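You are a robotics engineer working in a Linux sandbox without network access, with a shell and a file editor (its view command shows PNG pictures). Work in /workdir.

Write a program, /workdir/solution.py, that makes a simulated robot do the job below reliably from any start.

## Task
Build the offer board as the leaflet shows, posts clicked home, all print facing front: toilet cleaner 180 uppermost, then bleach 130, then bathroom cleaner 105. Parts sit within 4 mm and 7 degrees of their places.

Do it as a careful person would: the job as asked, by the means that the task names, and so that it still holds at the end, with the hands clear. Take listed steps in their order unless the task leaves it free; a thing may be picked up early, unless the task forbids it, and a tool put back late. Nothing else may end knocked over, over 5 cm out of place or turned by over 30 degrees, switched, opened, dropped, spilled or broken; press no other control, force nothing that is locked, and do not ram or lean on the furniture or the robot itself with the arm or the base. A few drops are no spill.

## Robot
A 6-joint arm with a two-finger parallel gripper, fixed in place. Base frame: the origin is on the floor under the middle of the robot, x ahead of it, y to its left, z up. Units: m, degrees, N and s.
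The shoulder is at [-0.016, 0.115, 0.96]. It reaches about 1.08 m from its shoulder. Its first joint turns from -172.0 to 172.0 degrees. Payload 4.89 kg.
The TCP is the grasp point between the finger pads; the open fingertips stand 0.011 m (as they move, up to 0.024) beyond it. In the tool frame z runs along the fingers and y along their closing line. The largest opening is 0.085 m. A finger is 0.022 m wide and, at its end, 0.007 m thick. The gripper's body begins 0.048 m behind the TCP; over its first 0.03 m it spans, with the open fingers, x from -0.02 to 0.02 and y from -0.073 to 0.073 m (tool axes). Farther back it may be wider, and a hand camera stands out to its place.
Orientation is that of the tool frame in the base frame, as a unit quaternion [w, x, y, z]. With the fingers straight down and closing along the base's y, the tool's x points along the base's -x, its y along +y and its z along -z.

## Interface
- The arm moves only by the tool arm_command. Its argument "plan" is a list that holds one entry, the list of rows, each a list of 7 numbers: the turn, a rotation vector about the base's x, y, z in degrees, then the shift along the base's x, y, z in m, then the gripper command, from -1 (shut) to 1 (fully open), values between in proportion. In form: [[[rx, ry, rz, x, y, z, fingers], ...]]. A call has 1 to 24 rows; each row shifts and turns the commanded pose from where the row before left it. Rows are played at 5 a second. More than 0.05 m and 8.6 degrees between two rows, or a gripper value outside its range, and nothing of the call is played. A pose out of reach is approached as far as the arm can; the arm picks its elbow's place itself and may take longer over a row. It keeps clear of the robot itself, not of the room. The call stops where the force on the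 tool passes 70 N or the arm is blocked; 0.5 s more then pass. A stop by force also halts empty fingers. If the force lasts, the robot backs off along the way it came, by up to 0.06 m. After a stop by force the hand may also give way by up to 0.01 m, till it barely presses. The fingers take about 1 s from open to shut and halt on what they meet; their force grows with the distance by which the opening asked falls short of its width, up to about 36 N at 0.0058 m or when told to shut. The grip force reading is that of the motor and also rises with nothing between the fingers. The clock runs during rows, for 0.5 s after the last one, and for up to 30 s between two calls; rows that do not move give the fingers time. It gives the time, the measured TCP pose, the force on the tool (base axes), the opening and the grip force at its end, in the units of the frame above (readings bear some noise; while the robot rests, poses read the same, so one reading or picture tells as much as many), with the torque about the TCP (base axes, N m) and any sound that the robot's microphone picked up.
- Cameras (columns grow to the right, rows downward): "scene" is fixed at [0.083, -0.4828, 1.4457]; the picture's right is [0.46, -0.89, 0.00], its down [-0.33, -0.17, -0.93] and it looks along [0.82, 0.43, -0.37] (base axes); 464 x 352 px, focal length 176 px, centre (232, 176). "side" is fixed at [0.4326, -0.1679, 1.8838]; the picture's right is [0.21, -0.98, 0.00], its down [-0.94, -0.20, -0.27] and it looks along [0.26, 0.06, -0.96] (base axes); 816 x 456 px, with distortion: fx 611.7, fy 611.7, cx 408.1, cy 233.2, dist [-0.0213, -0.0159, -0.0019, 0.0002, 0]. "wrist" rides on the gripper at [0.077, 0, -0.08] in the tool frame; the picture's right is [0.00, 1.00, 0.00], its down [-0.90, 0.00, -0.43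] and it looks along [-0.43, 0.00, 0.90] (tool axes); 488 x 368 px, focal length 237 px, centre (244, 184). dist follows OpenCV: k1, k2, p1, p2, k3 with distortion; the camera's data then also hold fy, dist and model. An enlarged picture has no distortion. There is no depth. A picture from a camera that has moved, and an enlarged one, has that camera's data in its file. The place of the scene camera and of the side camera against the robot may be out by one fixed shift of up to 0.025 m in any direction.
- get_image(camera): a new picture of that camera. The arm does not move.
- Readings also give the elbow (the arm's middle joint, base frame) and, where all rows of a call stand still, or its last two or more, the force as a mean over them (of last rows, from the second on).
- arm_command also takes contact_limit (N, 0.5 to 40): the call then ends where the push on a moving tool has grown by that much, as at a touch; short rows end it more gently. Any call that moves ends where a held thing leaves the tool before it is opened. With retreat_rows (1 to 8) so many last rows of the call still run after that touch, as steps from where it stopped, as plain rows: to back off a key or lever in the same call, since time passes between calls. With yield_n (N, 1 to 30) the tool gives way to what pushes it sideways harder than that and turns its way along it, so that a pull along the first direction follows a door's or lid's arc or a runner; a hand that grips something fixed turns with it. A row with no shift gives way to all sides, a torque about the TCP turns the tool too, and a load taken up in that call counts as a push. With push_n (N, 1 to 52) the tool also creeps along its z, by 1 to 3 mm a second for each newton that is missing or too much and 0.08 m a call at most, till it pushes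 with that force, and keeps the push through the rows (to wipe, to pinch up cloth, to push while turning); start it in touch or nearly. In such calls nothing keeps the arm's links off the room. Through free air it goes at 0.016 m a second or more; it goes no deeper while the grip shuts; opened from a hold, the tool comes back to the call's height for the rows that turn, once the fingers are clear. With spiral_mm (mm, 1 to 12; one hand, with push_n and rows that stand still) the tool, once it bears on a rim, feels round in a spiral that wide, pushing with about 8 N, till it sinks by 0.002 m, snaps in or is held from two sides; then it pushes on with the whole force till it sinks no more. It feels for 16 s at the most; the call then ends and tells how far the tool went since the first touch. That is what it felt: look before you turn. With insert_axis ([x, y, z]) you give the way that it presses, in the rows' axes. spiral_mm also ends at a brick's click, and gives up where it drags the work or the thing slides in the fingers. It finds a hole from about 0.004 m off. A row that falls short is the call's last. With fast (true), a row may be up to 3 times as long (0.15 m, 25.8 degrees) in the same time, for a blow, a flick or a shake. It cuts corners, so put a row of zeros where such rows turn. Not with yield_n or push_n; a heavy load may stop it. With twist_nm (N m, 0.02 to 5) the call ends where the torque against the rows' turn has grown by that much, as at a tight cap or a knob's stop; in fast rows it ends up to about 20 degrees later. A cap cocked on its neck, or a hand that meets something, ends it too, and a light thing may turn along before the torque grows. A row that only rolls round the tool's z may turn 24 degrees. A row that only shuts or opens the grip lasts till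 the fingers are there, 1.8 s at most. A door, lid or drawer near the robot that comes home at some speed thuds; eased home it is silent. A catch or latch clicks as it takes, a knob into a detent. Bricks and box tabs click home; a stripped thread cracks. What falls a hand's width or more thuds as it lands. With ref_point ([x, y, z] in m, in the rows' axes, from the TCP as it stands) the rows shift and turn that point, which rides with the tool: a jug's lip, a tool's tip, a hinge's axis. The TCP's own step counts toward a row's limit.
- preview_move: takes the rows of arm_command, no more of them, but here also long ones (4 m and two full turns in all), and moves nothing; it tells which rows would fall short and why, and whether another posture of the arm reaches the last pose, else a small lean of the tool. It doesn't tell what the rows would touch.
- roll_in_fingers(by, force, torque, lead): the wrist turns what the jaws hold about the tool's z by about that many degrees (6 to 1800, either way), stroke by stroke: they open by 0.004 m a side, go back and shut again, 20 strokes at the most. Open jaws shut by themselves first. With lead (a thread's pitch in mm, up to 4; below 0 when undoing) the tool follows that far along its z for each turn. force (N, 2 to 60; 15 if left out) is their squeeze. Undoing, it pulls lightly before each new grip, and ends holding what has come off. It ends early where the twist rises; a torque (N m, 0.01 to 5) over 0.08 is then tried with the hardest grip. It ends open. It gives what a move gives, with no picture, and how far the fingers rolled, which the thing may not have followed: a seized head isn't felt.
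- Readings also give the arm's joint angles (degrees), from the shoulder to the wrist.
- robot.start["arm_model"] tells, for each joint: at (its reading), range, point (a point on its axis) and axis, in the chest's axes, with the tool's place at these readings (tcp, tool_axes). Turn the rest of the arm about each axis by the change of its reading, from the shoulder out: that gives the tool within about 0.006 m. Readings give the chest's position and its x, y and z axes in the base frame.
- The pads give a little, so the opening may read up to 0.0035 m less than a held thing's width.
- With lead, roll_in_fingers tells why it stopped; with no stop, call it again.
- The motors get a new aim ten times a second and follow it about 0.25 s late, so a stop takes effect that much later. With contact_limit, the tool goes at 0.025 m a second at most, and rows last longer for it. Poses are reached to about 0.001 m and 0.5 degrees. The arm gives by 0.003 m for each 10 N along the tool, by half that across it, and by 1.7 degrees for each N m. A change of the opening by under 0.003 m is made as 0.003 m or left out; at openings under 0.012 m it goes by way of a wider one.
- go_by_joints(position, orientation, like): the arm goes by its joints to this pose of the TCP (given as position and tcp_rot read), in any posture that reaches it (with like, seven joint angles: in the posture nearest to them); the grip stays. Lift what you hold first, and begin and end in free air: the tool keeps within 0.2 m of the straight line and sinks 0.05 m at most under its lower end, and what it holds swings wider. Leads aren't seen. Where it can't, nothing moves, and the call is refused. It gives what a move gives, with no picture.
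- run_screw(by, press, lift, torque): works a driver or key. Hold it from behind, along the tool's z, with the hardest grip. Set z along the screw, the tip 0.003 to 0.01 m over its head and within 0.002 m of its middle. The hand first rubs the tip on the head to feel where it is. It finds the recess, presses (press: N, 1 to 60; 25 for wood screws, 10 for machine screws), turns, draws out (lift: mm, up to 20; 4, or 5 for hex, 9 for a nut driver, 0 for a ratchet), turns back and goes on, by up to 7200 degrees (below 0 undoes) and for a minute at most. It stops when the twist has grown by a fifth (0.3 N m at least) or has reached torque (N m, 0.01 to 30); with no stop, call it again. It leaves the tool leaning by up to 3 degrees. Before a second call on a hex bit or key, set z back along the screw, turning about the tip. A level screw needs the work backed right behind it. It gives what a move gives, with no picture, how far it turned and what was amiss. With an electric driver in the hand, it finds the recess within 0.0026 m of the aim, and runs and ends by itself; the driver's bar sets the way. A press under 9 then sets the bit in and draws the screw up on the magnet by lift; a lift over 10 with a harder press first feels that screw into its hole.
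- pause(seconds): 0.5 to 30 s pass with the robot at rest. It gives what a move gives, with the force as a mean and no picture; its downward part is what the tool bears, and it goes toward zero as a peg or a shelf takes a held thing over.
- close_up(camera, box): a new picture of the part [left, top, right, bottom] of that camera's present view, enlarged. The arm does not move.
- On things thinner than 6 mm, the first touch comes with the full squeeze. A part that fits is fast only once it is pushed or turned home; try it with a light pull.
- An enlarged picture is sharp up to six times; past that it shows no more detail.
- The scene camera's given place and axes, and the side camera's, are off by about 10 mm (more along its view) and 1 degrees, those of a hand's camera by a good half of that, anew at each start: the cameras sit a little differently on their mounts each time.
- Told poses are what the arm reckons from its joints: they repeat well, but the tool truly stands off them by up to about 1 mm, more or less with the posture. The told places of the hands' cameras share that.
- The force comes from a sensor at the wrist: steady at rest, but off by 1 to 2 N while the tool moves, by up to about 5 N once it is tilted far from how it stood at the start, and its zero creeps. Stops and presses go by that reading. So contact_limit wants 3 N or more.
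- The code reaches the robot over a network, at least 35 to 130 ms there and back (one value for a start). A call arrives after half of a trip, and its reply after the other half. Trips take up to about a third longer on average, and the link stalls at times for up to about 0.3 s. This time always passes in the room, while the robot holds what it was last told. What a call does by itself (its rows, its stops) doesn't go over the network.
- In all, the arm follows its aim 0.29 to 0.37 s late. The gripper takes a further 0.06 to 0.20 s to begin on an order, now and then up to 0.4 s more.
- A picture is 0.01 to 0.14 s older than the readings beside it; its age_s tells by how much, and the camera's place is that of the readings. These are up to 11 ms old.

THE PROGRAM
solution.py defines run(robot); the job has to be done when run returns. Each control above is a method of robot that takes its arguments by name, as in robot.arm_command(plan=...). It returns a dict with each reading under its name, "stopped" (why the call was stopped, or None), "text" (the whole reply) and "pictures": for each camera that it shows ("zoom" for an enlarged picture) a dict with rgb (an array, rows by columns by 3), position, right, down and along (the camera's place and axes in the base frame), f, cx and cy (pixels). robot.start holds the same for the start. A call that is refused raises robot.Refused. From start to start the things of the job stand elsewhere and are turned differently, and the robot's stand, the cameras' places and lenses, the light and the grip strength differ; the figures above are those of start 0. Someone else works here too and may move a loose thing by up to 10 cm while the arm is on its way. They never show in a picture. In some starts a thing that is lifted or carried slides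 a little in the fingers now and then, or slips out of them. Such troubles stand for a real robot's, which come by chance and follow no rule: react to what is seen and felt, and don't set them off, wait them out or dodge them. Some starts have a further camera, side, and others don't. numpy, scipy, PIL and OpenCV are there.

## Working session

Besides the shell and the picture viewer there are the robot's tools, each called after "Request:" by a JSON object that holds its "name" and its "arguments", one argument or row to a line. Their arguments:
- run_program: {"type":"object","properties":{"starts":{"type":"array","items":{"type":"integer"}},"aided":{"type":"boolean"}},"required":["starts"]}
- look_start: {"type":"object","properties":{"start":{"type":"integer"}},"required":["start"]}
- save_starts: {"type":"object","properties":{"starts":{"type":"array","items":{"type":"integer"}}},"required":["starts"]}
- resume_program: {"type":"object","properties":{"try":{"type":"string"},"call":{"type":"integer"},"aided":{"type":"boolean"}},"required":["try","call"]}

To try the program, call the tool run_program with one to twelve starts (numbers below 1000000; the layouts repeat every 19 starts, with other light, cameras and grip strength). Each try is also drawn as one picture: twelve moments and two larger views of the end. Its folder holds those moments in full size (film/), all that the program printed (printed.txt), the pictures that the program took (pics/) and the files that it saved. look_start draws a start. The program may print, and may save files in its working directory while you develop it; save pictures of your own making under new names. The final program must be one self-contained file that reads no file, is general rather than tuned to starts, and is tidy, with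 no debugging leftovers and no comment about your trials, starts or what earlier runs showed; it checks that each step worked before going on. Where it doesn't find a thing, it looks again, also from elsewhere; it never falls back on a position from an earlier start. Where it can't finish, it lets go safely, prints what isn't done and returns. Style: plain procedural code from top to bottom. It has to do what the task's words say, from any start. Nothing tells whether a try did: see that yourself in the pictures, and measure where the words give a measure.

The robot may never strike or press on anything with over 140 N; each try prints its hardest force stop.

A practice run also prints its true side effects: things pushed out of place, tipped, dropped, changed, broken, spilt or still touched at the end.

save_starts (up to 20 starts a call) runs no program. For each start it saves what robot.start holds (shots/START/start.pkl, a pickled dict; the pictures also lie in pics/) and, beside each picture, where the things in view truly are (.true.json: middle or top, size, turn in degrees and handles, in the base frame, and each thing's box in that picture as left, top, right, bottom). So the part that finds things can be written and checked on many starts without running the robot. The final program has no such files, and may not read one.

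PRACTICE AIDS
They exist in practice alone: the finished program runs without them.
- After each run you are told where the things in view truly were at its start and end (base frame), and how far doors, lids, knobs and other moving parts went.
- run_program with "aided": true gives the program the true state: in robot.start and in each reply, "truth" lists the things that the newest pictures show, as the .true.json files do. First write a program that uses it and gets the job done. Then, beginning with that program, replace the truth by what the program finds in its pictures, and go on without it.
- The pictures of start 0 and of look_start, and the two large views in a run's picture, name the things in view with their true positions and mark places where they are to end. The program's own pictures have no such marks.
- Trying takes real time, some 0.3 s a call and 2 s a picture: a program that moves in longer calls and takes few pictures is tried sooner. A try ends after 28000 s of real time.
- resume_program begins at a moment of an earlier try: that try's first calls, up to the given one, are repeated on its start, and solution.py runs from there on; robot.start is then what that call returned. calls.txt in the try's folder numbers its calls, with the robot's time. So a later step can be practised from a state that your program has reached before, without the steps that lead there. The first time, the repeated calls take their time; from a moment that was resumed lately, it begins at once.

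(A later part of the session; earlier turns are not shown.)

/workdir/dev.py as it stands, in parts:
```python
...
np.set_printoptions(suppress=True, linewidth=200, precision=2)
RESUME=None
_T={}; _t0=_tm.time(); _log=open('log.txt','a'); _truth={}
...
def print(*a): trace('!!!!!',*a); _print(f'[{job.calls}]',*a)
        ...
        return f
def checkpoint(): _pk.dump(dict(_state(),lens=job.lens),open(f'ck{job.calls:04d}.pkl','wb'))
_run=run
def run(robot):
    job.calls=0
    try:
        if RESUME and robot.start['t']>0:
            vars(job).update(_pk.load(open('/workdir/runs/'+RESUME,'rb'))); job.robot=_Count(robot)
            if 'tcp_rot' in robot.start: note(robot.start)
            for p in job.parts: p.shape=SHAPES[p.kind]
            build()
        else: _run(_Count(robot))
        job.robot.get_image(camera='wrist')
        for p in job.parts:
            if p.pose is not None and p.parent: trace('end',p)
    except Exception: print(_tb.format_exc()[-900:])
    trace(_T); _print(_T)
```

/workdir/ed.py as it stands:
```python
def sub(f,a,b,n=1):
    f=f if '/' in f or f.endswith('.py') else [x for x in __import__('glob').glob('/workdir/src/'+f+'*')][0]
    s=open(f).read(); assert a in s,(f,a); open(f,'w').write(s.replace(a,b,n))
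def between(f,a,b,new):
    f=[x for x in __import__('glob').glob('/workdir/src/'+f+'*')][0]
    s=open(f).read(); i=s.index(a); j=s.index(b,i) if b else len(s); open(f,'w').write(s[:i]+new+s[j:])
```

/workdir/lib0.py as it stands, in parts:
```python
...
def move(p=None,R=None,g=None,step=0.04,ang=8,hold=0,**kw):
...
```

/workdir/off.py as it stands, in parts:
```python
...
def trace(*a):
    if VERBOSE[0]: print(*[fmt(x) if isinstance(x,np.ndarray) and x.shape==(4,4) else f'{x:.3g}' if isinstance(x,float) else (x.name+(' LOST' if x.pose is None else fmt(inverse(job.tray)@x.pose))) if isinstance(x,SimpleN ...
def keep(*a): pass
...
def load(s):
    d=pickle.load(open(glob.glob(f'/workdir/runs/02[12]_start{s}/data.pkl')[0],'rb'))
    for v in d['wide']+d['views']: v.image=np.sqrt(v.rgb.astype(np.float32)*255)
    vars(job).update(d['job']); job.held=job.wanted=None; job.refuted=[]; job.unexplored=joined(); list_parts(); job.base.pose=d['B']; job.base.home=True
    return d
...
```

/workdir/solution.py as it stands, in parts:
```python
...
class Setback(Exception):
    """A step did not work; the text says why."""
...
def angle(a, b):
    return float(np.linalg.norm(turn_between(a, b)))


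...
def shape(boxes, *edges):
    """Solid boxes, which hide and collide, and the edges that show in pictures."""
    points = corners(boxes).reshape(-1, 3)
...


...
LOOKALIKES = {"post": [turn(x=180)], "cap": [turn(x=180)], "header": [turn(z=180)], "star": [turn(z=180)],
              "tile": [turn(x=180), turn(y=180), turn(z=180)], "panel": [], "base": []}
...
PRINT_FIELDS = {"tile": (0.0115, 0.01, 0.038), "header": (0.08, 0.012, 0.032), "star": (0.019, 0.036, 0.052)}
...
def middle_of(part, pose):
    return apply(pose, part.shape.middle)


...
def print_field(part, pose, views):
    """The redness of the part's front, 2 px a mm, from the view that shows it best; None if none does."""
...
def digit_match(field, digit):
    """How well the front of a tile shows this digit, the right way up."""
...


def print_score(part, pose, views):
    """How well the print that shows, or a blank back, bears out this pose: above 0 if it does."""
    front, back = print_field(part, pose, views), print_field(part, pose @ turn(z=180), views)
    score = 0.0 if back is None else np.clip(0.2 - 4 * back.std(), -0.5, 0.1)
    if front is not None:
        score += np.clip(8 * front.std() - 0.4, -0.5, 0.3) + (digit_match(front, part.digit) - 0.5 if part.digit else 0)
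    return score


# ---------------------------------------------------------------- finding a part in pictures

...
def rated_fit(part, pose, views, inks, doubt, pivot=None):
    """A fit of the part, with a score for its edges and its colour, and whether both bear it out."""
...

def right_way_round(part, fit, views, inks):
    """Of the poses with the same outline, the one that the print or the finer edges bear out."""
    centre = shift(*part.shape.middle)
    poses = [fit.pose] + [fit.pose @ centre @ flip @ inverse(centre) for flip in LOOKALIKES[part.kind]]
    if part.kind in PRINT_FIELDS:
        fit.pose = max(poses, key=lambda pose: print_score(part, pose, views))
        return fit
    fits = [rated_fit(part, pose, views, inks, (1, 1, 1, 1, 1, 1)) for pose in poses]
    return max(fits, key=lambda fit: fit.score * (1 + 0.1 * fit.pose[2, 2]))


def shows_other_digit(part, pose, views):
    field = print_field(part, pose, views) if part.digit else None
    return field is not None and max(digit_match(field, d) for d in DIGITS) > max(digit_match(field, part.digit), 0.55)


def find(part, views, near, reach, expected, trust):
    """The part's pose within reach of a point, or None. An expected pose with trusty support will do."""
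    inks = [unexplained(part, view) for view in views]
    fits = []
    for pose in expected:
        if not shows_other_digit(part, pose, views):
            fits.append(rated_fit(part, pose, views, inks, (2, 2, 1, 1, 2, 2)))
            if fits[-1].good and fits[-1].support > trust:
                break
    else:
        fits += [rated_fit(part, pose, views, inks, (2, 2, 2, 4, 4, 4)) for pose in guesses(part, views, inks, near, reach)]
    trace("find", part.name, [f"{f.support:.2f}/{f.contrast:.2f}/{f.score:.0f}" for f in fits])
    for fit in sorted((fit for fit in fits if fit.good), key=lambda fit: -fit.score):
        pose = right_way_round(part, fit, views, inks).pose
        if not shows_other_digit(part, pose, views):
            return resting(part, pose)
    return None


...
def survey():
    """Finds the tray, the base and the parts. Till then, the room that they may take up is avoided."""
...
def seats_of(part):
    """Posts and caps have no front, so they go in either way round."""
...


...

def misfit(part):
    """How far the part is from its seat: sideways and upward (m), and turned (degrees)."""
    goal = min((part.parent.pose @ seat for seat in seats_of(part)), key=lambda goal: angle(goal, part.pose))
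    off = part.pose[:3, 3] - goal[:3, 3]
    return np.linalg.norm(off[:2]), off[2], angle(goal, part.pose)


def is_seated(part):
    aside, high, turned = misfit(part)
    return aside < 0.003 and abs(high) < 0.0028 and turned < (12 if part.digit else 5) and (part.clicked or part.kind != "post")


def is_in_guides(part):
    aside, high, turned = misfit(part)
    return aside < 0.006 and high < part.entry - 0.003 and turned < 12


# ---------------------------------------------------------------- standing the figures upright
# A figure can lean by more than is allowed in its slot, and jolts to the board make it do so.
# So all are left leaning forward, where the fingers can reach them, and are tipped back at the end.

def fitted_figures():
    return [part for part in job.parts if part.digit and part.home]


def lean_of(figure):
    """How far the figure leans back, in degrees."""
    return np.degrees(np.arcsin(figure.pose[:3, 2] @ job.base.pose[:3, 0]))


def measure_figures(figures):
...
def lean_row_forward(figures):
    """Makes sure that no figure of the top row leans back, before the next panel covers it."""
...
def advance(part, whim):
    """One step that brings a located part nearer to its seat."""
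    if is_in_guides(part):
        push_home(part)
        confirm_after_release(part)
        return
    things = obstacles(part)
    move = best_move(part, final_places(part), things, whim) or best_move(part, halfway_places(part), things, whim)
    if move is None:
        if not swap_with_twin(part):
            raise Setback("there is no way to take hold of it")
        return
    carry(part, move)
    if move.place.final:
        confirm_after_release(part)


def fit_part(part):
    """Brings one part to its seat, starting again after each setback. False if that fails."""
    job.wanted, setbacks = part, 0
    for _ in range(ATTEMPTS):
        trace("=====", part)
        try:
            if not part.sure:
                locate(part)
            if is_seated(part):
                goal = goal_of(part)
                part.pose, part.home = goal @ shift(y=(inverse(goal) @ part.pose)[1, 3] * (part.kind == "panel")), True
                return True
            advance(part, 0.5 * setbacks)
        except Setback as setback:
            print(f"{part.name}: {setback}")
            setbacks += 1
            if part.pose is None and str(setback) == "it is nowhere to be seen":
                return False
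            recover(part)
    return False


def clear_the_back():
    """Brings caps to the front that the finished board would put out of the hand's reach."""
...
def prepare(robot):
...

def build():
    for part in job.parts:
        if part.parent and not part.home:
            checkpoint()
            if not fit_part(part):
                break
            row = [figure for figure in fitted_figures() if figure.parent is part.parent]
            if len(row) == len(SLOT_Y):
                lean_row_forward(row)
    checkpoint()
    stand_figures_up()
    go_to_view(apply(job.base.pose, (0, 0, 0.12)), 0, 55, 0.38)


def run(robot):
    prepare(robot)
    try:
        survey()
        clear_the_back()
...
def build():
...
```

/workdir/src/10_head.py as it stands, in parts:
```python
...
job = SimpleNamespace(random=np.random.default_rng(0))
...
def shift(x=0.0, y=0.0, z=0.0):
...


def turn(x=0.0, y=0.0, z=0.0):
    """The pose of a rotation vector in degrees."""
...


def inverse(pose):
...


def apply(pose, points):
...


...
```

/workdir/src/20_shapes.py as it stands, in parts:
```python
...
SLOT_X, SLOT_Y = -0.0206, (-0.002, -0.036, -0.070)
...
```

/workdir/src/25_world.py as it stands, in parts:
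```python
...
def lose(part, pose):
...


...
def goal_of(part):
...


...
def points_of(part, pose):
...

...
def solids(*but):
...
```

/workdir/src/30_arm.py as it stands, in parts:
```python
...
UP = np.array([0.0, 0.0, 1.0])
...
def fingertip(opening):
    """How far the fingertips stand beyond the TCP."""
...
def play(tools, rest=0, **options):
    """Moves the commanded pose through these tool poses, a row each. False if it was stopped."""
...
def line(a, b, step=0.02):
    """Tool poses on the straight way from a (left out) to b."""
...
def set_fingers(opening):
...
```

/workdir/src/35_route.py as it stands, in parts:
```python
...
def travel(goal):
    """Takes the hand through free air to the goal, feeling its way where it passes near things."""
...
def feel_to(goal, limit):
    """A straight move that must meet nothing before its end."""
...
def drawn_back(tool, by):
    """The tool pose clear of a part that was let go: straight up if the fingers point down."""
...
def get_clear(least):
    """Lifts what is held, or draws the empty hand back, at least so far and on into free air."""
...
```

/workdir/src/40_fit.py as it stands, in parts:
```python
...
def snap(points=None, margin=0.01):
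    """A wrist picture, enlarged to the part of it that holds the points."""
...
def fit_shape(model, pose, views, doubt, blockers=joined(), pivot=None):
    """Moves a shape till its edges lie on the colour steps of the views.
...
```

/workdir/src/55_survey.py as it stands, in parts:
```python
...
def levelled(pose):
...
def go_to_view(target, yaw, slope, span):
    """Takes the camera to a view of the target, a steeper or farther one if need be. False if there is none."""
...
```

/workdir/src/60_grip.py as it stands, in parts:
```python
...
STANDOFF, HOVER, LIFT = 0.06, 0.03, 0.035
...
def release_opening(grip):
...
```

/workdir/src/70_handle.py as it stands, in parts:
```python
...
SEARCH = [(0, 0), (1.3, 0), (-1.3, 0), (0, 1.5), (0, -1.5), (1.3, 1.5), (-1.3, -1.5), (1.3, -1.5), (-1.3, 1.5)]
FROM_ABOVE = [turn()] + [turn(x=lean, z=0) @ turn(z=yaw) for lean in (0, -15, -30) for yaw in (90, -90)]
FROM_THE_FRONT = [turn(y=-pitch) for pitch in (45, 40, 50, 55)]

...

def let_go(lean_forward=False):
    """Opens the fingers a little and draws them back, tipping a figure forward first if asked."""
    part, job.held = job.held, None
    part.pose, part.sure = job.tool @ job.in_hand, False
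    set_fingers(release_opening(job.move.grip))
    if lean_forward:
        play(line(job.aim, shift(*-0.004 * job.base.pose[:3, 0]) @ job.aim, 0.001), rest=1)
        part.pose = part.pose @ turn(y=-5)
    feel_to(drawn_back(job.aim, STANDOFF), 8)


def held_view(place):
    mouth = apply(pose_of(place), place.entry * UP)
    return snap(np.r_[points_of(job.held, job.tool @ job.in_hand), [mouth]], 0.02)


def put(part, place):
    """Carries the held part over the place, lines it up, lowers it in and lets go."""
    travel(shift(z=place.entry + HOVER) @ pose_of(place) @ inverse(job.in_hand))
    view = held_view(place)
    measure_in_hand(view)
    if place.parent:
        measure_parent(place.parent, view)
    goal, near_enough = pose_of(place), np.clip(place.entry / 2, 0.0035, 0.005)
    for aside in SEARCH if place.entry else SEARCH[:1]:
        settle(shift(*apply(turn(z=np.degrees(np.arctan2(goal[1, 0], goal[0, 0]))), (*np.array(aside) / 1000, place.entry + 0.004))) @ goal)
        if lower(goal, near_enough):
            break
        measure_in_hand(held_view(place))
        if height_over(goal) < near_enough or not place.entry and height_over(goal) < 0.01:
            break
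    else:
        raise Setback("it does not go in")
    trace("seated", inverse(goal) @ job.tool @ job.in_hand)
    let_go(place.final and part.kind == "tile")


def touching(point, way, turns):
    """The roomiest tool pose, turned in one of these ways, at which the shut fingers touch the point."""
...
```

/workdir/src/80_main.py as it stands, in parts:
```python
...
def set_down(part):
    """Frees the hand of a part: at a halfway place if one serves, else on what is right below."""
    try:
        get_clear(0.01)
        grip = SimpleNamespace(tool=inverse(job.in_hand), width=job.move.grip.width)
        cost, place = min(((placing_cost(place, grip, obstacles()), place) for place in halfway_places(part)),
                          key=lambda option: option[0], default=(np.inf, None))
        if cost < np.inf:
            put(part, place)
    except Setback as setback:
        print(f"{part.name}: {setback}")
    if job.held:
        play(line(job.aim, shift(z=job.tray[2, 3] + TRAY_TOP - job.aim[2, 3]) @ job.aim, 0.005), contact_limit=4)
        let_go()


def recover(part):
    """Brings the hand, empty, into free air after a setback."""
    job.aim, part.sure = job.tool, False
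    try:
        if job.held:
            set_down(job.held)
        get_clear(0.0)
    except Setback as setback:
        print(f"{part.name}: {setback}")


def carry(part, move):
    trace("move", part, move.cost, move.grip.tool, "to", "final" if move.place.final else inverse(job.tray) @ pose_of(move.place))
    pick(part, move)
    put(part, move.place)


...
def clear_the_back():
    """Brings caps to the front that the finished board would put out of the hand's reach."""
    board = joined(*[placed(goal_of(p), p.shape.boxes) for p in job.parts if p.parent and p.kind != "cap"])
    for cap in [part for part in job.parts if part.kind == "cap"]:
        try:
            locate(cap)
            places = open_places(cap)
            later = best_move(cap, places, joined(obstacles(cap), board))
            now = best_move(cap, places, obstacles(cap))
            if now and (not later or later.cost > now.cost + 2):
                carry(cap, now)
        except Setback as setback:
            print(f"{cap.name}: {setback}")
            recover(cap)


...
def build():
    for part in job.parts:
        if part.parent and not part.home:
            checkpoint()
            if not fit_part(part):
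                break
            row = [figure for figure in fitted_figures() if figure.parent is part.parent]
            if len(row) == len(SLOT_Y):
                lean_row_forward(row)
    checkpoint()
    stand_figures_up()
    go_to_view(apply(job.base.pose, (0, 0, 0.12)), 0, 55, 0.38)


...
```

```bash
cd /workdir && cat > src/75_figures.py <<'EOF'
# ---------------------------------------------------------------- standing the figures upright
# A figure can lean in its slot by more than is allowed, and jolts to the board make it do so.

LEAN_FORWARD, LEAN_BACK = -5.3, 4.6


def fitted_figures():
    return [part for part in job.parts if part.digit and part.home]


def lean_of(figure):
    """How far the figure leans back, in degrees."""
    return np.degrees(np.arcsin(figure.pose[:3, 2] @ job.base.pose[:3, 0]))


def leaning_figures():
    """The figures that lean too far, the middle ones first, since fingers beside them can upset the others."""
    leaning = [figure for figure in fitted_figures() if not LEAN_FORWARD < lean_of(figure) < LEAN_BACK]
    return sorted(leaning, key=lambda figure: figure.seat[1, 3] != SLOT_Y[1])


def measure_figures(figures):
    """Finds how the figures stand in their slots, by slanting views from both sides."""
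    seats, views = [goal_of(figure) for figure in figures], [[] for _ in figures]
    for yaw in (40, -40):
        if go_to_view(np.mean([apply(seat, 0.02 * UP) for seat in seats], 0), yaw, 60, 0.25):
            for figure, seat, pictures in zip(figures, seats, views):
                pictures.append(snap(points_of(figure, seat)))
    for figure, seat, pictures in zip(figures, seats, views):
        fits = [fit_shape(figure.shape, seat @ turn(y=lean), pictures, (0.7, 1, 0.7, 0.3, 2, 0.5), solids(figure), seat)
                for lean in (-8, -4, 0, 4, 7)]
        fit = max(fits, key=lambda fit: fit.support)
        keep("figure", figure, pictures) if figure is figures[-1] else None
        if fit.support > 0.35:
            figure.pose = fit.pose
        else:
            lose(figure, figure.pose)
        trace("figure", fit.support, figure)


def creep_to(tool):
    """Takes the hand the last millimetres to a pose, slowly and without overshooting."""
    for _ in range(6):
        miss = (tool - job.tool)[:3, 3]
        if np.linalg.norm(miss[:2]) < 0.0004:
            return
        play(line(job.aim, shift(*0.75 * miss) @ job.aim, 0.0004), rest=1)


def upright(figure, lean):
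    """The pose that the figure has at this lean, turning about where the slot holds it."""
    axes = levelled(job.base.pose)
    axes[:3, 3] = apply(figure.pose, 0.0035 * UP)
    return axes @ turn(y=lean) @ shift(z=-0.0035)


def tip_back(figure, lean):
    """Pushes against the front of a figure with the shut fingers, till it leans back this far."""
    job.asked_opening, back = 0.0, job.base.pose[:3, 0]
    tool = touching(apply(upright(figure, lean), (-0.0026, 0, 0.032)), back, FROM_THE_FRONT)
    travel(shift(*-HOVER * back) @ tool)
    feel_to(shift(*-0.009 * back) @ tool, 5)
    creep_to(tool)
    trace("tipped", figure.name, lean, (job.tool - tool)[:3, 3] * 1000)
    play(line(job.aim, shift(*-0.004 * back) @ job.aim, 0.0005))
    feel_to(shift(*-HOVER * back) @ tool, 10)


def room_beside(figure):
    """The side of a figure (1 is left) with more room for a finger, and how much is to spare there."""
    rooms = {1: 0.004, -1: 0.004}
    for other in fitted_figures():
        aside = apply(inverse(figure.pose), other.pose[:3, 3])[1]
        if other.parent is figure.parent and 0 < abs(aside) < 0.045 and other is not figure:
            rooms[np.sign(aside)] = min(abs(aside) - 0.033, 0.0039)
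    return max(rooms.items(), key=lambda room: room[1])


def drag_forward(figure):
    """Puts a finger against the side of a figure that leans back, and draws it forward."""
    job.asked_opening, (back, left) = 0.04, job.base.pose[:3, :2].T
    side, room = room_beside(figure)
    beside = apply(figure.pose, (0.0022, side * (0.02 + room / 2 + job.asked_opening / 2), 0.024))
    tool = touching(beside, back, FROM_THE_FRONT[:3]) @ shift(z=fingertip(0) - fingertip(job.asked_opening))
    travel(shift(*-HOVER * back) @ tool)
    feel_to(shift(*-0.008 * back) @ tool, 5)
    for aside in (0, 0.0008, -0.0008):
        creep_to(shift(*(aside * left - 0.007 * back)) @ tool)
        free = job.force
        if play(line(job.aim, shift(*0.0075 * back) @ job.aim, 0.001), rest=1, contact_limit=3):
            if (job.force - free) @ back > -1.5:
                against = shift(*-side * (room / 2 + 0.003) * left) @ job.aim
                drawn = shift(*(-side * 0.001 * left - 0.012 * back)) @ against
                play(line(job.aim, against, 0.001) + [against] + line(against, drawn, 0.003), rest=1)
                break
        trace("blocked", figure.name, job.force - free)
    trace("dragged", figure.name, side, room * 1000)
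    feel_to(shift(*-HOVER * back) @ tool, 10)


def stand_figures_up():
    """Rights the figures that lean too far, and learns from each miss how far to tip that one."""
    aims = {figure.name: 3.5 for figure in fitted_figures()}
    measure_figures(fitted_figures())
    for _ in range(12):
        leaning = leaning_figures()
        backward = [figure for figure in leaning if lean_of(figure) > 0]
        if not leaning:
            return
        for figure in backward or leaning:
            try:
                if backward:
                    drag_forward(figure)
                else:
                    tip_back(figure, aims[figure.name])
            except Setback as setback:
                print(f"{figure.name}: {setback}")
                recover()
        measure_figures(fitted_figures())
        for figure in [] if backward else leaning_figures():
            if any(figure is tipped for tipped in leaning):
                aims[figure.name] -= 1.5 * np.sign(lean_of(figure))
EOF
python - <<'EOF'
exec(open('ed.py').read())
between('70','def let_go(','def held_view','''def let_go():
    """Opens the fingers a little and draws them back."""
    part, job.held = job.held, None
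    part.pose, part.sure = job.tool @ job.in_hand, False
    set_fingers(release_opening(job.move.grip))
    feel_to(drawn_back(job.aim, STANDOFF), 8)


''')
sub('70','let_go(place.final and part.kind == "tile")','let_go()')
sub('70','[turn(x=lean, z=0) @ turn(z=yaw)','[turn(x=lean) @ turn(z=yaw)')
sub('70','for pitch in (45, 40, 50, 55)]','for pitch in (40, 35, 30, 25)]')
sub('80','''            row = [figure for figure in fitted_figures() if figure.parent is part.parent]
            if len(row) == len(SLOT_Y):
                lean_row_forward(row)
''','')
between('80','def recover(','def carry','''def recover():
    """Brings the hand, empty, into free air after a setback."""
    job.aim = job.tool
    try:
        if job.held:
            set_down(job.held)
        get_clear(0.0)
    except Setback as setback:
        print(f"While drawing back: {setback}")


''')
sub('80','''            recover(part)
''','''            part.sure = False
            recover()
''')
sub('80','''            recover(cap)
''','''            cap.sure = False
            recover()
''')
EOF
cat /tmp/s5.py; cat /tmp/s1.py
```

```text
exec(open('/workdir/off.py').read())
from collections import defaultdict
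S=defaultdict(list)
def bp(f): 
    g=cv2.GaussianBlur(f,(0,0),1.0); return (g-cv2.GaussianBlur(g,(0,0),4)).std()
for run in sorted(glob.glob('/workdir/runs/028_start*')):
    for f in sorted(glob.glob(run+'/k*inspect.pkl')+glob.glob(run+'/k*search.pkl')+glob.glob(run+'/k*before.pkl')+glob.glob(run+'/k*left.pkl')):
        part,views,tr=kept(f.split('runs/')[1])
        for p in job.parts:
            if p.kind in PRINT_FIELDS and p.pose is not None and p is not job.held and (p.sure or p is part) and not (p.kind=='star' and '66' in run) and abs(p.pose[2,2])>0.9:
                for v in views:
                    if not in_picture(v,project(v,middle_of(p,p.pose))[0],5): continue
                    for name,P in (('front',p.pose),('back',p.pose@turn(z=180))):
                        fl=print_field(p,P,[v])
                        if fl is not None: S[p.kind,name].append((fl.std(),bp(fl)))
for k,v in sorted(S.items()): print(k,len(v),np.percentile(v,(0,2,10,50,90,98,100),axis=0).T.round(3).tolist())
exec(open('/workdir/off.py').read())
ims=[];fs=[]
for k in ('k0392_search','k0534_inspect'):
    part,views,tr=kept('028_start66/'+k+'.pkl')
    star=[p for p in job.parts if p.kind=='star'][0]
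    true=job.tray@HOLDERS['star'][0]
    for v in views: ims.append(v.rgb[:,:,::-1])
    for P in (true,true@turn(z=180)):
        f=print_field(star,P,views)
        print(k,None if f is None else (f.std(),f.mean()),print_score(star,P,views))
sheet(ims,3)
```

```bash
cd /workdir && grep -h "end star\|end header" runs/028*/log.txt | cut -c1-170; grep -h "end cap" runs/028*/log.txt | cut -c1-170 | head -24; cat runs/028_start60/printed.txt | head -20; ls runs/028_start60 | grep -v "^k\|^ck"
```

```text
[641] end header [ -0.4  -0.9 150.3][ 0.  -0.   0.2] sure err[-0. -0. -1.] tilt 0/2
[641] end star [ -0.4  -0.9 191.3][ 0.  -0.   0.2] sure err[ 2. -0. -2.] tilt 0/2
[573] end header [ -0.5  -1.  150.4][ 0.  -0.  -0.1] sure err[ 0. -1. -1.] tilt 0/1
[573] end star [ -0.6  -1.  191.4][ 0.  -0.  -0.1] sure err[ 2. -1. -1.] tilt 0/2
[561] end header [ -1.1   0.  150.6][-0.  -0.  -0.1] sure err[ 0.  0. -1.] tilt 0/0
[561] end star [ -1.1   0.1 191.6][-0.  -0.  -0.1] sure err[ 0.  0. -2.] tilt 0/0
[461] end header [ -1.1  -0.3 150.4][-0.  -0.1  0. ] sure err[-1. -1. -1.] tilt 0/1
[461] end star [ -1.2  -0.3 191.4][-0.  -0.1  0. ] sure err[ 1. -1. -1.] tilt 0/1
[714] end header [ -0.3  -0.6 150.3][ 0.  -0.1  0.1] sure err[ 0.  0. -1.] tilt 0/1
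[714] end star [ -0.4  -0.6 191.3][ 0.  -0.1  0.1] sure err[ 1.  0. -2.] tilt 0/1
[531] end header [ -0.3  -0.6 150.3][ 0.  -0.  -0.1] sure err[-0. -1. -0.] tilt 0/1
[531] end star [ -0.3  -0.7 191.3][ 0.  -0.  -0.1] sure err[ 1. -1. -1.] tilt 0/1
[682] end header [ -0.7   0.8 150.4][ 0. -0. -0.] sure err[ 1. -0.  1.] tilt 0/1
[682] end star [ -0.7   0.8 191.4][ 0. -0. -0.] sure err[ 2. -0.  0.] tilt 0/2
[560] end header [ -0.2   0.1 150.2][-0.   0.  -0.1] sure err[-0.  0.  0.] tilt 0/1
[560] end star [-151.8   -0.4  -20.7][-0.4  1.6  0. ] sure err[-1. -0. -1.] tilt 2/0
[473] end header [ -1.   -0.6 150.3][-0.  -0.1  0. ] sure err[-1.  1. -0.] tilt 0/2
[473] end star [ -1.1  -0.6 191.3][-0.  -0.1  0. ] sure err[ 1.  1. -1.] tilt 0/2
[674] end header [ -0.   -0.3 150.2][-0.  -0.  -0.1] sure err[ 0.  1. -1.] tilt 0/1
[674] end star [ -0.   -0.3 191.2][-0.  -0.  -0.1] sure err[ 0. -0. -2.] tilt 0/1
[732] end header [ -0.7  -1.1 150.4][ 0.   0.1 -0.1] sure err[-0. -1. -1.] tilt 0/1
[732] end star [ -0.6  -1.1 191.4][ 0.   0.1 -0.1] sure err[ 1. -1. -2.] tilt 0/1
[676] end header [ -0.3   0.5 150.4][ 0.  -0.1  0.1] sure err[-0. -0. -1.] tilt 0/1
[676] end star [ -0.3   0.4 191.4][ 0.  -0.1  0.1] sure err[ 1. -0. -2.] tilt 0/1
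[641] end cap of the left post [  0.4 110.7 190.7][-0.   0.   0.1] sure err[ 1. -1. -1.] tilt 0/0
[641] end cap of the right post [   0.7 -111.3  190.8][0.  0.  0.1] sure err[ 1. -1. -1.] tilt 0/0
[573] end cap of the left post [  0.5 111.2 190.9][-0.  0.  0.] sure err[ 1.  0. -1.] tilt 0/0
[573] end cap of the right post [   0.4 -111.2  191. ][-0.   0.   0.1] sure err[ 1. -0. -1.] tilt 0/0
[561] end cap of the left post [ -0.4 111.1 191. ][-0.   0.  -0.1] sure err[-0.  0. -1.] tilt 0/0
[561] end cap of the right post [  -0.3 -111.   191.1][-0.  0. -0.] sure err[ 0.  0. -1.] tilt 0/0
[461] end cap of the left post [  0.2 110.7 191. ][-0.  0. -0.] sure err[ 0. -0. -1.] tilt 0/0
[461] end cap of the right post [  -0.7 -111.   191. ][-0.  -0.   0.1] sure err[-1. -0. -1.] tilt 0/0
[714] end cap of the left post [  0.4 110.7 190.7][-0.   0.  -0.1] sure err[ 1. -0. -1.] tilt 0/0
[714] end cap of the right post [  -0.2 -110.5  190.9][-0.  -0.   0.1] sure err[ 1.  0. -1.] tilt 0/0
[531] end cap of the left post [  0.  110.8 190.7][0.  0.  0.1] sure err[ 0. -1. -1.] tilt 0/0
[531] end cap of the right post [   0.1 -111.   190.7][0.  0.  0.1] sure err[ 0. -0. -1.] tilt 0/0
[682] end cap of the left post [ -0.4 111.7 190.9][-0.  -0.1  0. ] sure err[0. 0. 1.] tilt 0/0
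[682] end cap of the right post [   0.1 -111.3  190.9][ 0.  -0.   0.2] sure err[ 1. -1.  1.] tilt 0/0
[560] end cap of the left post [  0.5 110.8 190.8][-0.   0.  -0.2] sure err[ 0. -0.  0.] tilt 0/0
[473] end cap of the left post [  0.1 110.3 190.8][-0.  0. -0.] sure err[ 0. -1.  0.] tilt 0/0
[473] end cap of the right post [   0.1 -111.3  190.8][-0.   0.   0.1] sure err[ 1. -0. -0.] tilt 0/0
[674] end cap of the left post [  0.1 110.4 190.8][ 0.   0.  -0.1] sure err[-0. -0. -1.] tilt 0/0
[674] end cap of the right post [   0.4 -110.9  190.7][-0.   0.1 -0.1] sure err[ 1.  0. -1.] tilt 0/0
[732] end cap of the left post [  0.2 110.6 191. ][0. 0. 0.] sure err[ 0. -0. -1.] tilt 0/0
[732] end cap of the right post [   0.2 -111.1  190.9][ 0.   0.1 -0. ] sure err[ 0.  0. -1.] tilt 0/0
[676] end cap of the left post [  0.  110.9 190.9][0.1 0.  0. ] sure err[ 0.  0. -1.] tilt 0/0
[676] end cap of the right post [   0.1 -112.   191. ][0. 0. 0.] sure err[ 0. -1. -1.] tilt 0/0
[460] Stopped: there is no free way for the arm
[460] The offer board is built.
{'arm_command': 1241.5, 'all': 1588, 'close_up': 62.6, 'get_image': 2.6}
calls.txt
film
film.png
log.txt
pics
printed.txt
solution.py
```

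```bash
cd /workdir && cat > /tmp/st.py <<'EOF'
import pickle,glob,sys,re
import numpy as np
for run in sorted(glob.glob('/workdir/runs/028_start*')):
    out=[]
    for f in sorted(glob.glob(run+'/k*.pkl')):
        d=pickle.load(open(f,'rb')); b=d['job']['base'].pose
        for t in d['truth'] or []:
            if 'star' in t['name'] and t['centre'][2]>0.97:
                c=np.linalg.inv(b)@np.r_[t['centre'],1]
                s=f"{(c[:3]*1000).round(0)}/{t.get('tilt')}"
                if not out or out[-1]!=s: out.append(s)
    print(run[-8:],out[-6:])
print(t)
print([t for t in d['truth']])
EOF
python /tmp/st.py | cut -c1-2500
```

```text
8_start0 ['[ -0.   1. 271.]/0', '[ -2.  -0. 230.]/2']
_start58 ['[ -1.   1. 270.]/1', '[ -3.  -0. 229.]/2']
_start59 ['[  0.   1. 270.]/0', '[ -1.   0. 229.]/0']
_start60 ['[  0.  -0. 271.]/1', '[ -2.  -0. 229.]/1']
_start61 ['[  0.   0. 270.]/0', '[ -2.  -1. 229.]/1']
_start62 ['[ -0.   2. 271.]/0', '[ -1.   1. 229.]/1']
_start63 ['[ -1.   2. 267.]/1', '[ -3.   1. 227.]/2']
_start64 []
_start65 ['[ -0.  -1. 270.]/0', '[ -2.  -1. 229.]/2']
_start66 ['[ -1.  -0. 271.]/0', '[ -1.  -0. 229.]/1', '[  0.  -0. 229.]/1']
_start67 ['[ -2.  -1. 270.]/1', '[  0.   0. 229.]/0', '[ -1.   0. 229.]/1']
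_start68 ['[  0.  -0. 272.]/0', '[ -1.   1. 230.]/1']
{'name': 'red star', 'centre': [0.661, -0.001, 1.0], 'size': [0.06, 0.004, 0.074], 'yaw': -89.0, 'tilt': 1, 'foot_top_z': [0.963, 1.037]}
[{'name': 'orange offer panel', 'centre': [0.65, -0.002, 0.796], 'size': [0.215, 0.03, 0.05], 'yaw': -90.0, 'tilt': 0, 'foot_top_z': [0.771, 0.821]}, {'name': 'figure one tile', 'centre': [0.643, -0.003, 0.844], 'size': [0.026, 0.005, 0.04], 'yaw': -90.0, 'tilt': 3, 'foot_top_z': [0.824, 0.864]}, {'name': 'figure zero tile', 'centre': [0.64, -0.071, 0.894], 'size': [0.026, 0.005, 0.04], 'yaw': -90.0, 'tilt': 4, 'foot_top_z': [0.874, 0.914]}, {'name': 'figure five tile', 'centre': [0.642, -0.072, 0.794], 'size': [0.026, 0.005, 0.04], 'yaw': -90.0, 'tilt': 0, 'foot_top_z': [0.774, 0.814]}, {'name': 'blue offer panel', 'centre': [0.649, -0.002, 0.846], 'size': [0.215, 0.03, 0.05], 'yaw': -90.0, 'tilt': 1, 'foot_top_z': [0.821, 0.871]}, {'name': 'figure one tile', 'centre': [0.642, -0.003, 0.794], 'size': [0.026, 0.005, 0.04], 'yaw': -90.0, 'tilt': 0, 'foot_top_z': [0.774, 0.814]}, {'name': 'figure three tile', 'centre': [0.641, -0.037, 0.844], 'size': [0.026, 0.005, 0.04], 'yaw': -90.0, 'tilt': 3, 'foot_top_z': [0.824, 0.864]}, {'name': 'figure zero tile', 'centre': [0.643, -0.072, 0.844], 'size': [0.026, 0.005, 0.04], 'yaw': -90.0, 'tilt': 3, 'foot_top_z': [0.824, 0.864]}, {'name': 'teal offer panel', 'centre': [0.649, -0.001, 0.896], 'size': [0.215, 0.03, 0.05], 'yaw': -90.0, 'tilt': 1, 'foot_top_z': [0.871, 0.921]}, {'name': 'figure one tile', 'centre': [0.642, -0.004, 0.894], 'size': [0.026, 0.005, 0.04], 'yaw': -90.0, 'tilt': 3, 'foot_top_z': [0.874, 0.914]}, {'name': 'figure eight tile', 'centre': [0.64, -0.037, 0.894], 'size': [0.026, 0.005, 0.04], 'yaw': -90.0, 'tilt': 3, 'foot_top_z':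 [0.874, 0.914]}, {'name': 'figure zero tile', 'centre': [0.642, -0.038, 0.794], 'size': [0.026, 0.005, 0.04], 'yaw': -90.0, 'tilt': 0, 'foot_top_z': [0.774, 0.814]}, {'name': 'yellow header panel', 'centre': [0.662, -0.001, 0.948], 'size': [0.215, 0.014, 0.053], 'yaw': -90.0, 'tilt': 1, 'foot_top_z': [0.921, 0.974]}, {'name': 'post cap', 'centre': [0.662, 0.109, 0.97], 'size': [0.032, 0.024, 0.016], 'yaw': -90.0, 'tilt': 0, 'foot_top_z': [0.962, 0.978]}, {'name': 'post cap', 'centre': [0.662, -0.113, 0.97], 'size': [0.032, 0.024, 0.016], 'yaw': -89.0, 'tilt': 0, 'foot_top_z': [0.962, 0.978]}, {'name': 'red star', 'centre': [0.661, -0.001, 1.0], 'size': [0.06, 0.004, 0.074], 'yaw': -89.0, 'tilt': 1, 'foot_top_z': [0.963, 1.037]}]
```

```bash
cd /workdir && python - <<'EOF'
exec(open('ed.py').read())
between('75','def stand_figures_up',None,'''def stand_figures_up():
    """Rights the figures that lean too far, and learns from each miss how far to tip that one."""
    aims = {figure.name: 3.5 for figure in fitted_figures()}
    measure_standing(fitted_figures())
    for _ in range(12):
        leaning = leaning_figures()
        tipped = [figure for figure in leaning if lean_of(figure) < 0]
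        if not leaning:
            return
        for figure in leaning:
            try:
                if lean_of(figure) > 0:
                    drag_forward(figure)
                else:
                    tip_back(figure, aims[figure.name])
            except Setback as setback:
                print(f"{figure.name}: {setback}")
                recover()
        measure_standing(fitted_figures())
        for figure in tipped:
            if figure.home and leans(figure):
                aims[figure.name] -= 1.5 * np.sign(lean_of(figure))


''')
between('75','def leaning_figures','def creep_to','''def leans(figure):
    return not LEAN_FORWARD < lean_of(figure) < LEAN_BACK


def leaning_figures():
    """Those that lean back come first, the middle ones foremost: a finger beside them can upset others."""
    return sorted(filter(leans, fitted_figures()), key=lambda figure: (lean_of(figure) < 0, figure.seat[1, 3] != SLOT_Y[1]))


def measure_standing(parts):
    """Finds how parts stand in their slots, by slanting views from both sides."""
    seats, views = [goal_of(part) for part in parts], [[] for _ in parts]
    for yaw in (40, -40) if parts else ():
        if go_to_view(np.mean([middle_of(part, seat) for part, seat in zip(parts, seats)], 0), yaw, 60, 0.25):
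            for part, seat, pictures in zip(parts, seats, views):
                pictures.append(snap(points_of(part, seat)))
    for part, seat, pictures in zip(parts, seats, views):
        fits = [fit_shape(part.shape, seat @ turn(y=lean), pictures, (0.7, 1, 0.7, 0.3, 2, 0.5), solids(part), seat)
                for lean in (-8, -4, 0, 4, 7)]
        fit = max(fits, key=lambda fit: fit.support)
        keep("figure", part, pictures) if part is parts[-1] else None
        if fit.support > 0.35:
            part.pose = fit.pose
        else:
            lose(part, part.pose)
        trace("figure", fit.support, part)


''')
between('50','def print_score','# ---------------------------------------------------------------- finding a part','''def lettering(field):
    """Above 0 if a field bears print, below 0 if it is blank, 0 if it does not show."""
    if field is None:
        return 0.0
    smooth = cv2.GaussianBlur(field, (0, 0), 1)
    return float(np.clip(10 * (smooth - cv2.GaussianBlur(smooth, (0, 0), 4)).std() - 0.26, -0.3, 0.3))


def print_score(part, pose, views):
    """How well the print that shows, or a blank back, bears out this pose: above 0 if it does."""
    front, back = print_field(part, pose, views), print_field(part, pose @ turn(z=180), views)
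    legible = digit_match(front, part.digit) - 0.5 if part.digit and front is not None else 0.0
    return lettering(front) - lettering(back) + legible


''')
between('50','def right_way_round','def shows_other_digit','''def right_way_round(part, pose, views, inks):
    """Of the poses with the same outline, the one that the print or the finer edges bear out."""
    centre = shift(*part.shape.middle)
    poses = [pose] + [pose @ centre @ flip @ inverse(centre) for flip in LOOKALIKES[part.kind]]
    if part.kind in PRINT_FIELDS:
        return max(poses, key=lambda pose: print_score(part, pose, views))
    fits = [rated_fit(part, pose, views, inks, (1, 1, 1, 1, 1, 1)) for pose in poses]
    return max(fits, key=lambda fit: fit.score * (1 + 0.1 * fit.pose[2, 2])).pose


''')
sub('50','pose = right_way_round(part, fit, views, inks).pose','pose = right_way_round(part, fit.pose, views, inks)')
between('70','def misfit',None,'''def misfit(part):
    """How far the part is from its seat: sideways and upward (m), and turned (degrees)."""
    goal = min((part.parent.pose @ seat for seat in seats_of(part)), key=lambda goal: angle(goal, part.pose))
    off = middle_of(part, part.pose) - middle_of(part, goal) if part.kind == "star" else (part.pose - goal)[:3, 3]
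    return np.linalg.norm(off[:2]), off[2], angle(goal, part.pose)


def is_seated(part):
    aside, high, turned = misfit(part)
    near = aside < 0.0033 and abs(high) < 0.0028 and turned < (12 if part.digit else 5)
    return near and (part.clicked or part.kind != "post")


def is_stuck_in_guides(part):
    aside, high, turned = misfit(part)
    return aside < 0.006 and turned < 12 and high < part.entry - 0.003 and (high > 0.002 or part.kind == "post")


def confirm_print(part):
    """Reads the front of a seated part, and turns its pose round if the print says so."""
    if part.kind in PRINT_FIELDS and go_to_view(middle_of(part, part.pose), 0, 50, 0.22):
        views = [snap(points_of(part, part.pose))]
        trace("print", print_score(part, part.pose, views), lettering(print_field(part, part.pose, views)))
        keep("print", part, views)
        part.pose = right_way_round(part, part.pose, views, [])
        if shows_other_digit(part, part.pose, views):
            raise Setback("it shows another digit")


''')
sub('80','if is_in_guides(part):','if is_stuck_in_guides(part):')
sub('80','''            if is_seated(part):
                goal''','''            if is_seated(part):
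                confirm_print(part)
            if is_seated(part):
                goal''')
between('80','def build():','def run(','''def build():
    """Fits the parts in their order and rights what leans; all that has come loose is fitted again."""
    kit = [part for part in job.parts if part.parent]
    for _ in range(3):
        for part in kit:
            checkpoint()
            if not part.home and not fit_part(part):
                return
        checkpoint()
        stand_figures_up()
        star = kit[-1]
        measure_standing([star])
        star.home = star.home and is_seated(star)
        if all(part.home for part in kit):
            return


''')
between('80','def run(',None,'''def run(robot):
    prepare(robot)
    try:
        survey()
        clear_the_back()
        build()
        go_to_view(apply(job.base.pose, (0, 0, 0.12)), 0, 55, 0.38)
    except (Setback, robot.Refused) as setback:
        print(f"Stopped: {setback}")
        recover()
    faults = [f"{part.name} is not in place" for part in job.parts if part.parent and not part.home]
    faults += [f"{figure.name} leans" for figure in leaning_figures()]
    print("Not done: " + ", ".join(faults) if faults else "The offer board is built.")
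''')
sub('80','''            checkpoint()
            if not part.home and''','''            checkpoint() if not part.home else None
            if not part.home and''')
EOF
sed -i "s/^RESUME=None/RESUME=None/" dev.py
cat src/*.py dev.py > solution.py; echo "RESUME='028_start60/ck0439.pkl'" >> solution.py; python -m py_compile solution.py && python /tmp/s5.py
```

```text
('header', 'front') 89 [[0.105, 0.136, 0.161, 0.269, 0.406, 0.459, 0.474], [0.028, 0.036, 0.057, 0.12, 0.198, 0.233, 0.264]]
('star', 'back') 50 [[0.016, 0.018, 0.02, 0.031, 0.059, 0.211, 0.424], [0.005, 0.006, 0.007, 0.012, 0.023, 0.101, 0.124]]
('star', 'front') 12 [[0.159, 0.16, 0.162, 0.31, 0.396, 0.486, 0.511], [0.044, 0.044, 0.046, 0.111, 0.163, 0.231, 0.25]]
('tile', 'back') 36 [[0.011, 0.011, 0.012, 0.021, 0.034, 0.148, 0.216], [0.002, 0.003, 0.003, 0.004, 0.01, 0.019, 0.031]]
('tile', 'front') 220 [[0.067, 0.101, 0.156, 0.292, 0.446, 0.594, 0.633], [0.021, 0.027, 0.048, 0.104, 0.187, 0.256, 0.305]]
```

Request:
{"name": "resume_program", "arguments": {
  "try": "028_start60",
  "call": 439,
  "aided": true
}}

```text
start 60: the program ran to its end; ended at 1684 s after 378 calls; force stops 0; side effects: none; picture: runs/034_start60/film.png
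truly, at the start (base frame, m): orange offer panel middle [0.528, 0.329, 0.774], turned 77.0 degrees; figure one tile middle [0.495, -0.245, 0.771], turned -90.0 degrees; figure zero tile middle [0.543, -0.303, 0.771], turned -90.0 degrees; figure five tile middle [0.447, -0.361, 0.771], turned -90.0 degrees; blue offer panel middle [0.611, 0.312, 0.774], turned -84.0 degrees; figure one tile middle [0.447, -0.187, 0.771], turned -90.0 degrees; figure three tile middle [0.495, -0.361, 0.771], turned -90.0 degrees; figure zero tile middle [0.543, -0.245, 0.771], turned -90.0 degrees; teal offer panel middle [0.444, 0.283, 0.774], turned -90.0 degrees; figure one tile middle [0.543, -0.361, 0.771], turned -90.0 degrees; figure eight tile middle [0.447, -0.303, 0.771], turned -90.0 degrees; figure zero tile middle [0.495, -0.187, 0.771], turned -90.0 degrees; yellow header panel middle [0.692, 0.283, 0.777], turned -90.0 degrees; post cap middle [0.403, 0.042, 0.754], turned 141.0 degrees; post cap middle [0.691, -0.113, 0.757], turned 53.0 degrees; red star middle [0.462, -0.002, 0.788], turned -90.0 degrees
truly, at the end (base frame, m): orange offer panel middle [0.6, -0.003, 0.796], turned -90.0 degrees; figure one tile middle [0.591, -0.004, 0.844], turned -90.0 degrees; figure zero tile middle [0.591, -0.071, 0.894], turned -90.0 degrees; figure five tile middle [0.591, -0.073, 0.794], turned -90.0 degrees; blue offer panel middle [0.599, -0.001, 0.846], turned -90.0 degrees; figure one tile middle [0.592, -0.005, 0.794], turned -90.0 degrees; figure three tile middle [0.591, -0.038, 0.844], turned -90.0 degrees; figure zero tile middle [0.59, -0.072, 0.844], turned -90.0 degrees; teal offer panel middle [0.599, -0.001, 0.896], turned -90.0 degrees; figure one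 tile middle [0.591, -0.003, 0.894], turned -90.0 degrees; figure eight tile middle [0.59, -0.037, 0.894], turned -90.0 degrees; figure zero tile middle [0.591, -0.039, 0.794], turned -90.0 degrees; yellow header panel middle [0.612, -0.002, 0.948], turned -90.0 degrees; post cap middle [0.612, -0.113, 0.97], turned 90.0 degrees; post cap middle [0.612, 0.109, 0.97], turned -90.0 degrees; red star middle [0.61, -0.002, 1.0], turned -90.0 degrees
{'arm_command': 687.4, 'all': 765, 'close_up': 45.6, 'get_image': 0.9}
```

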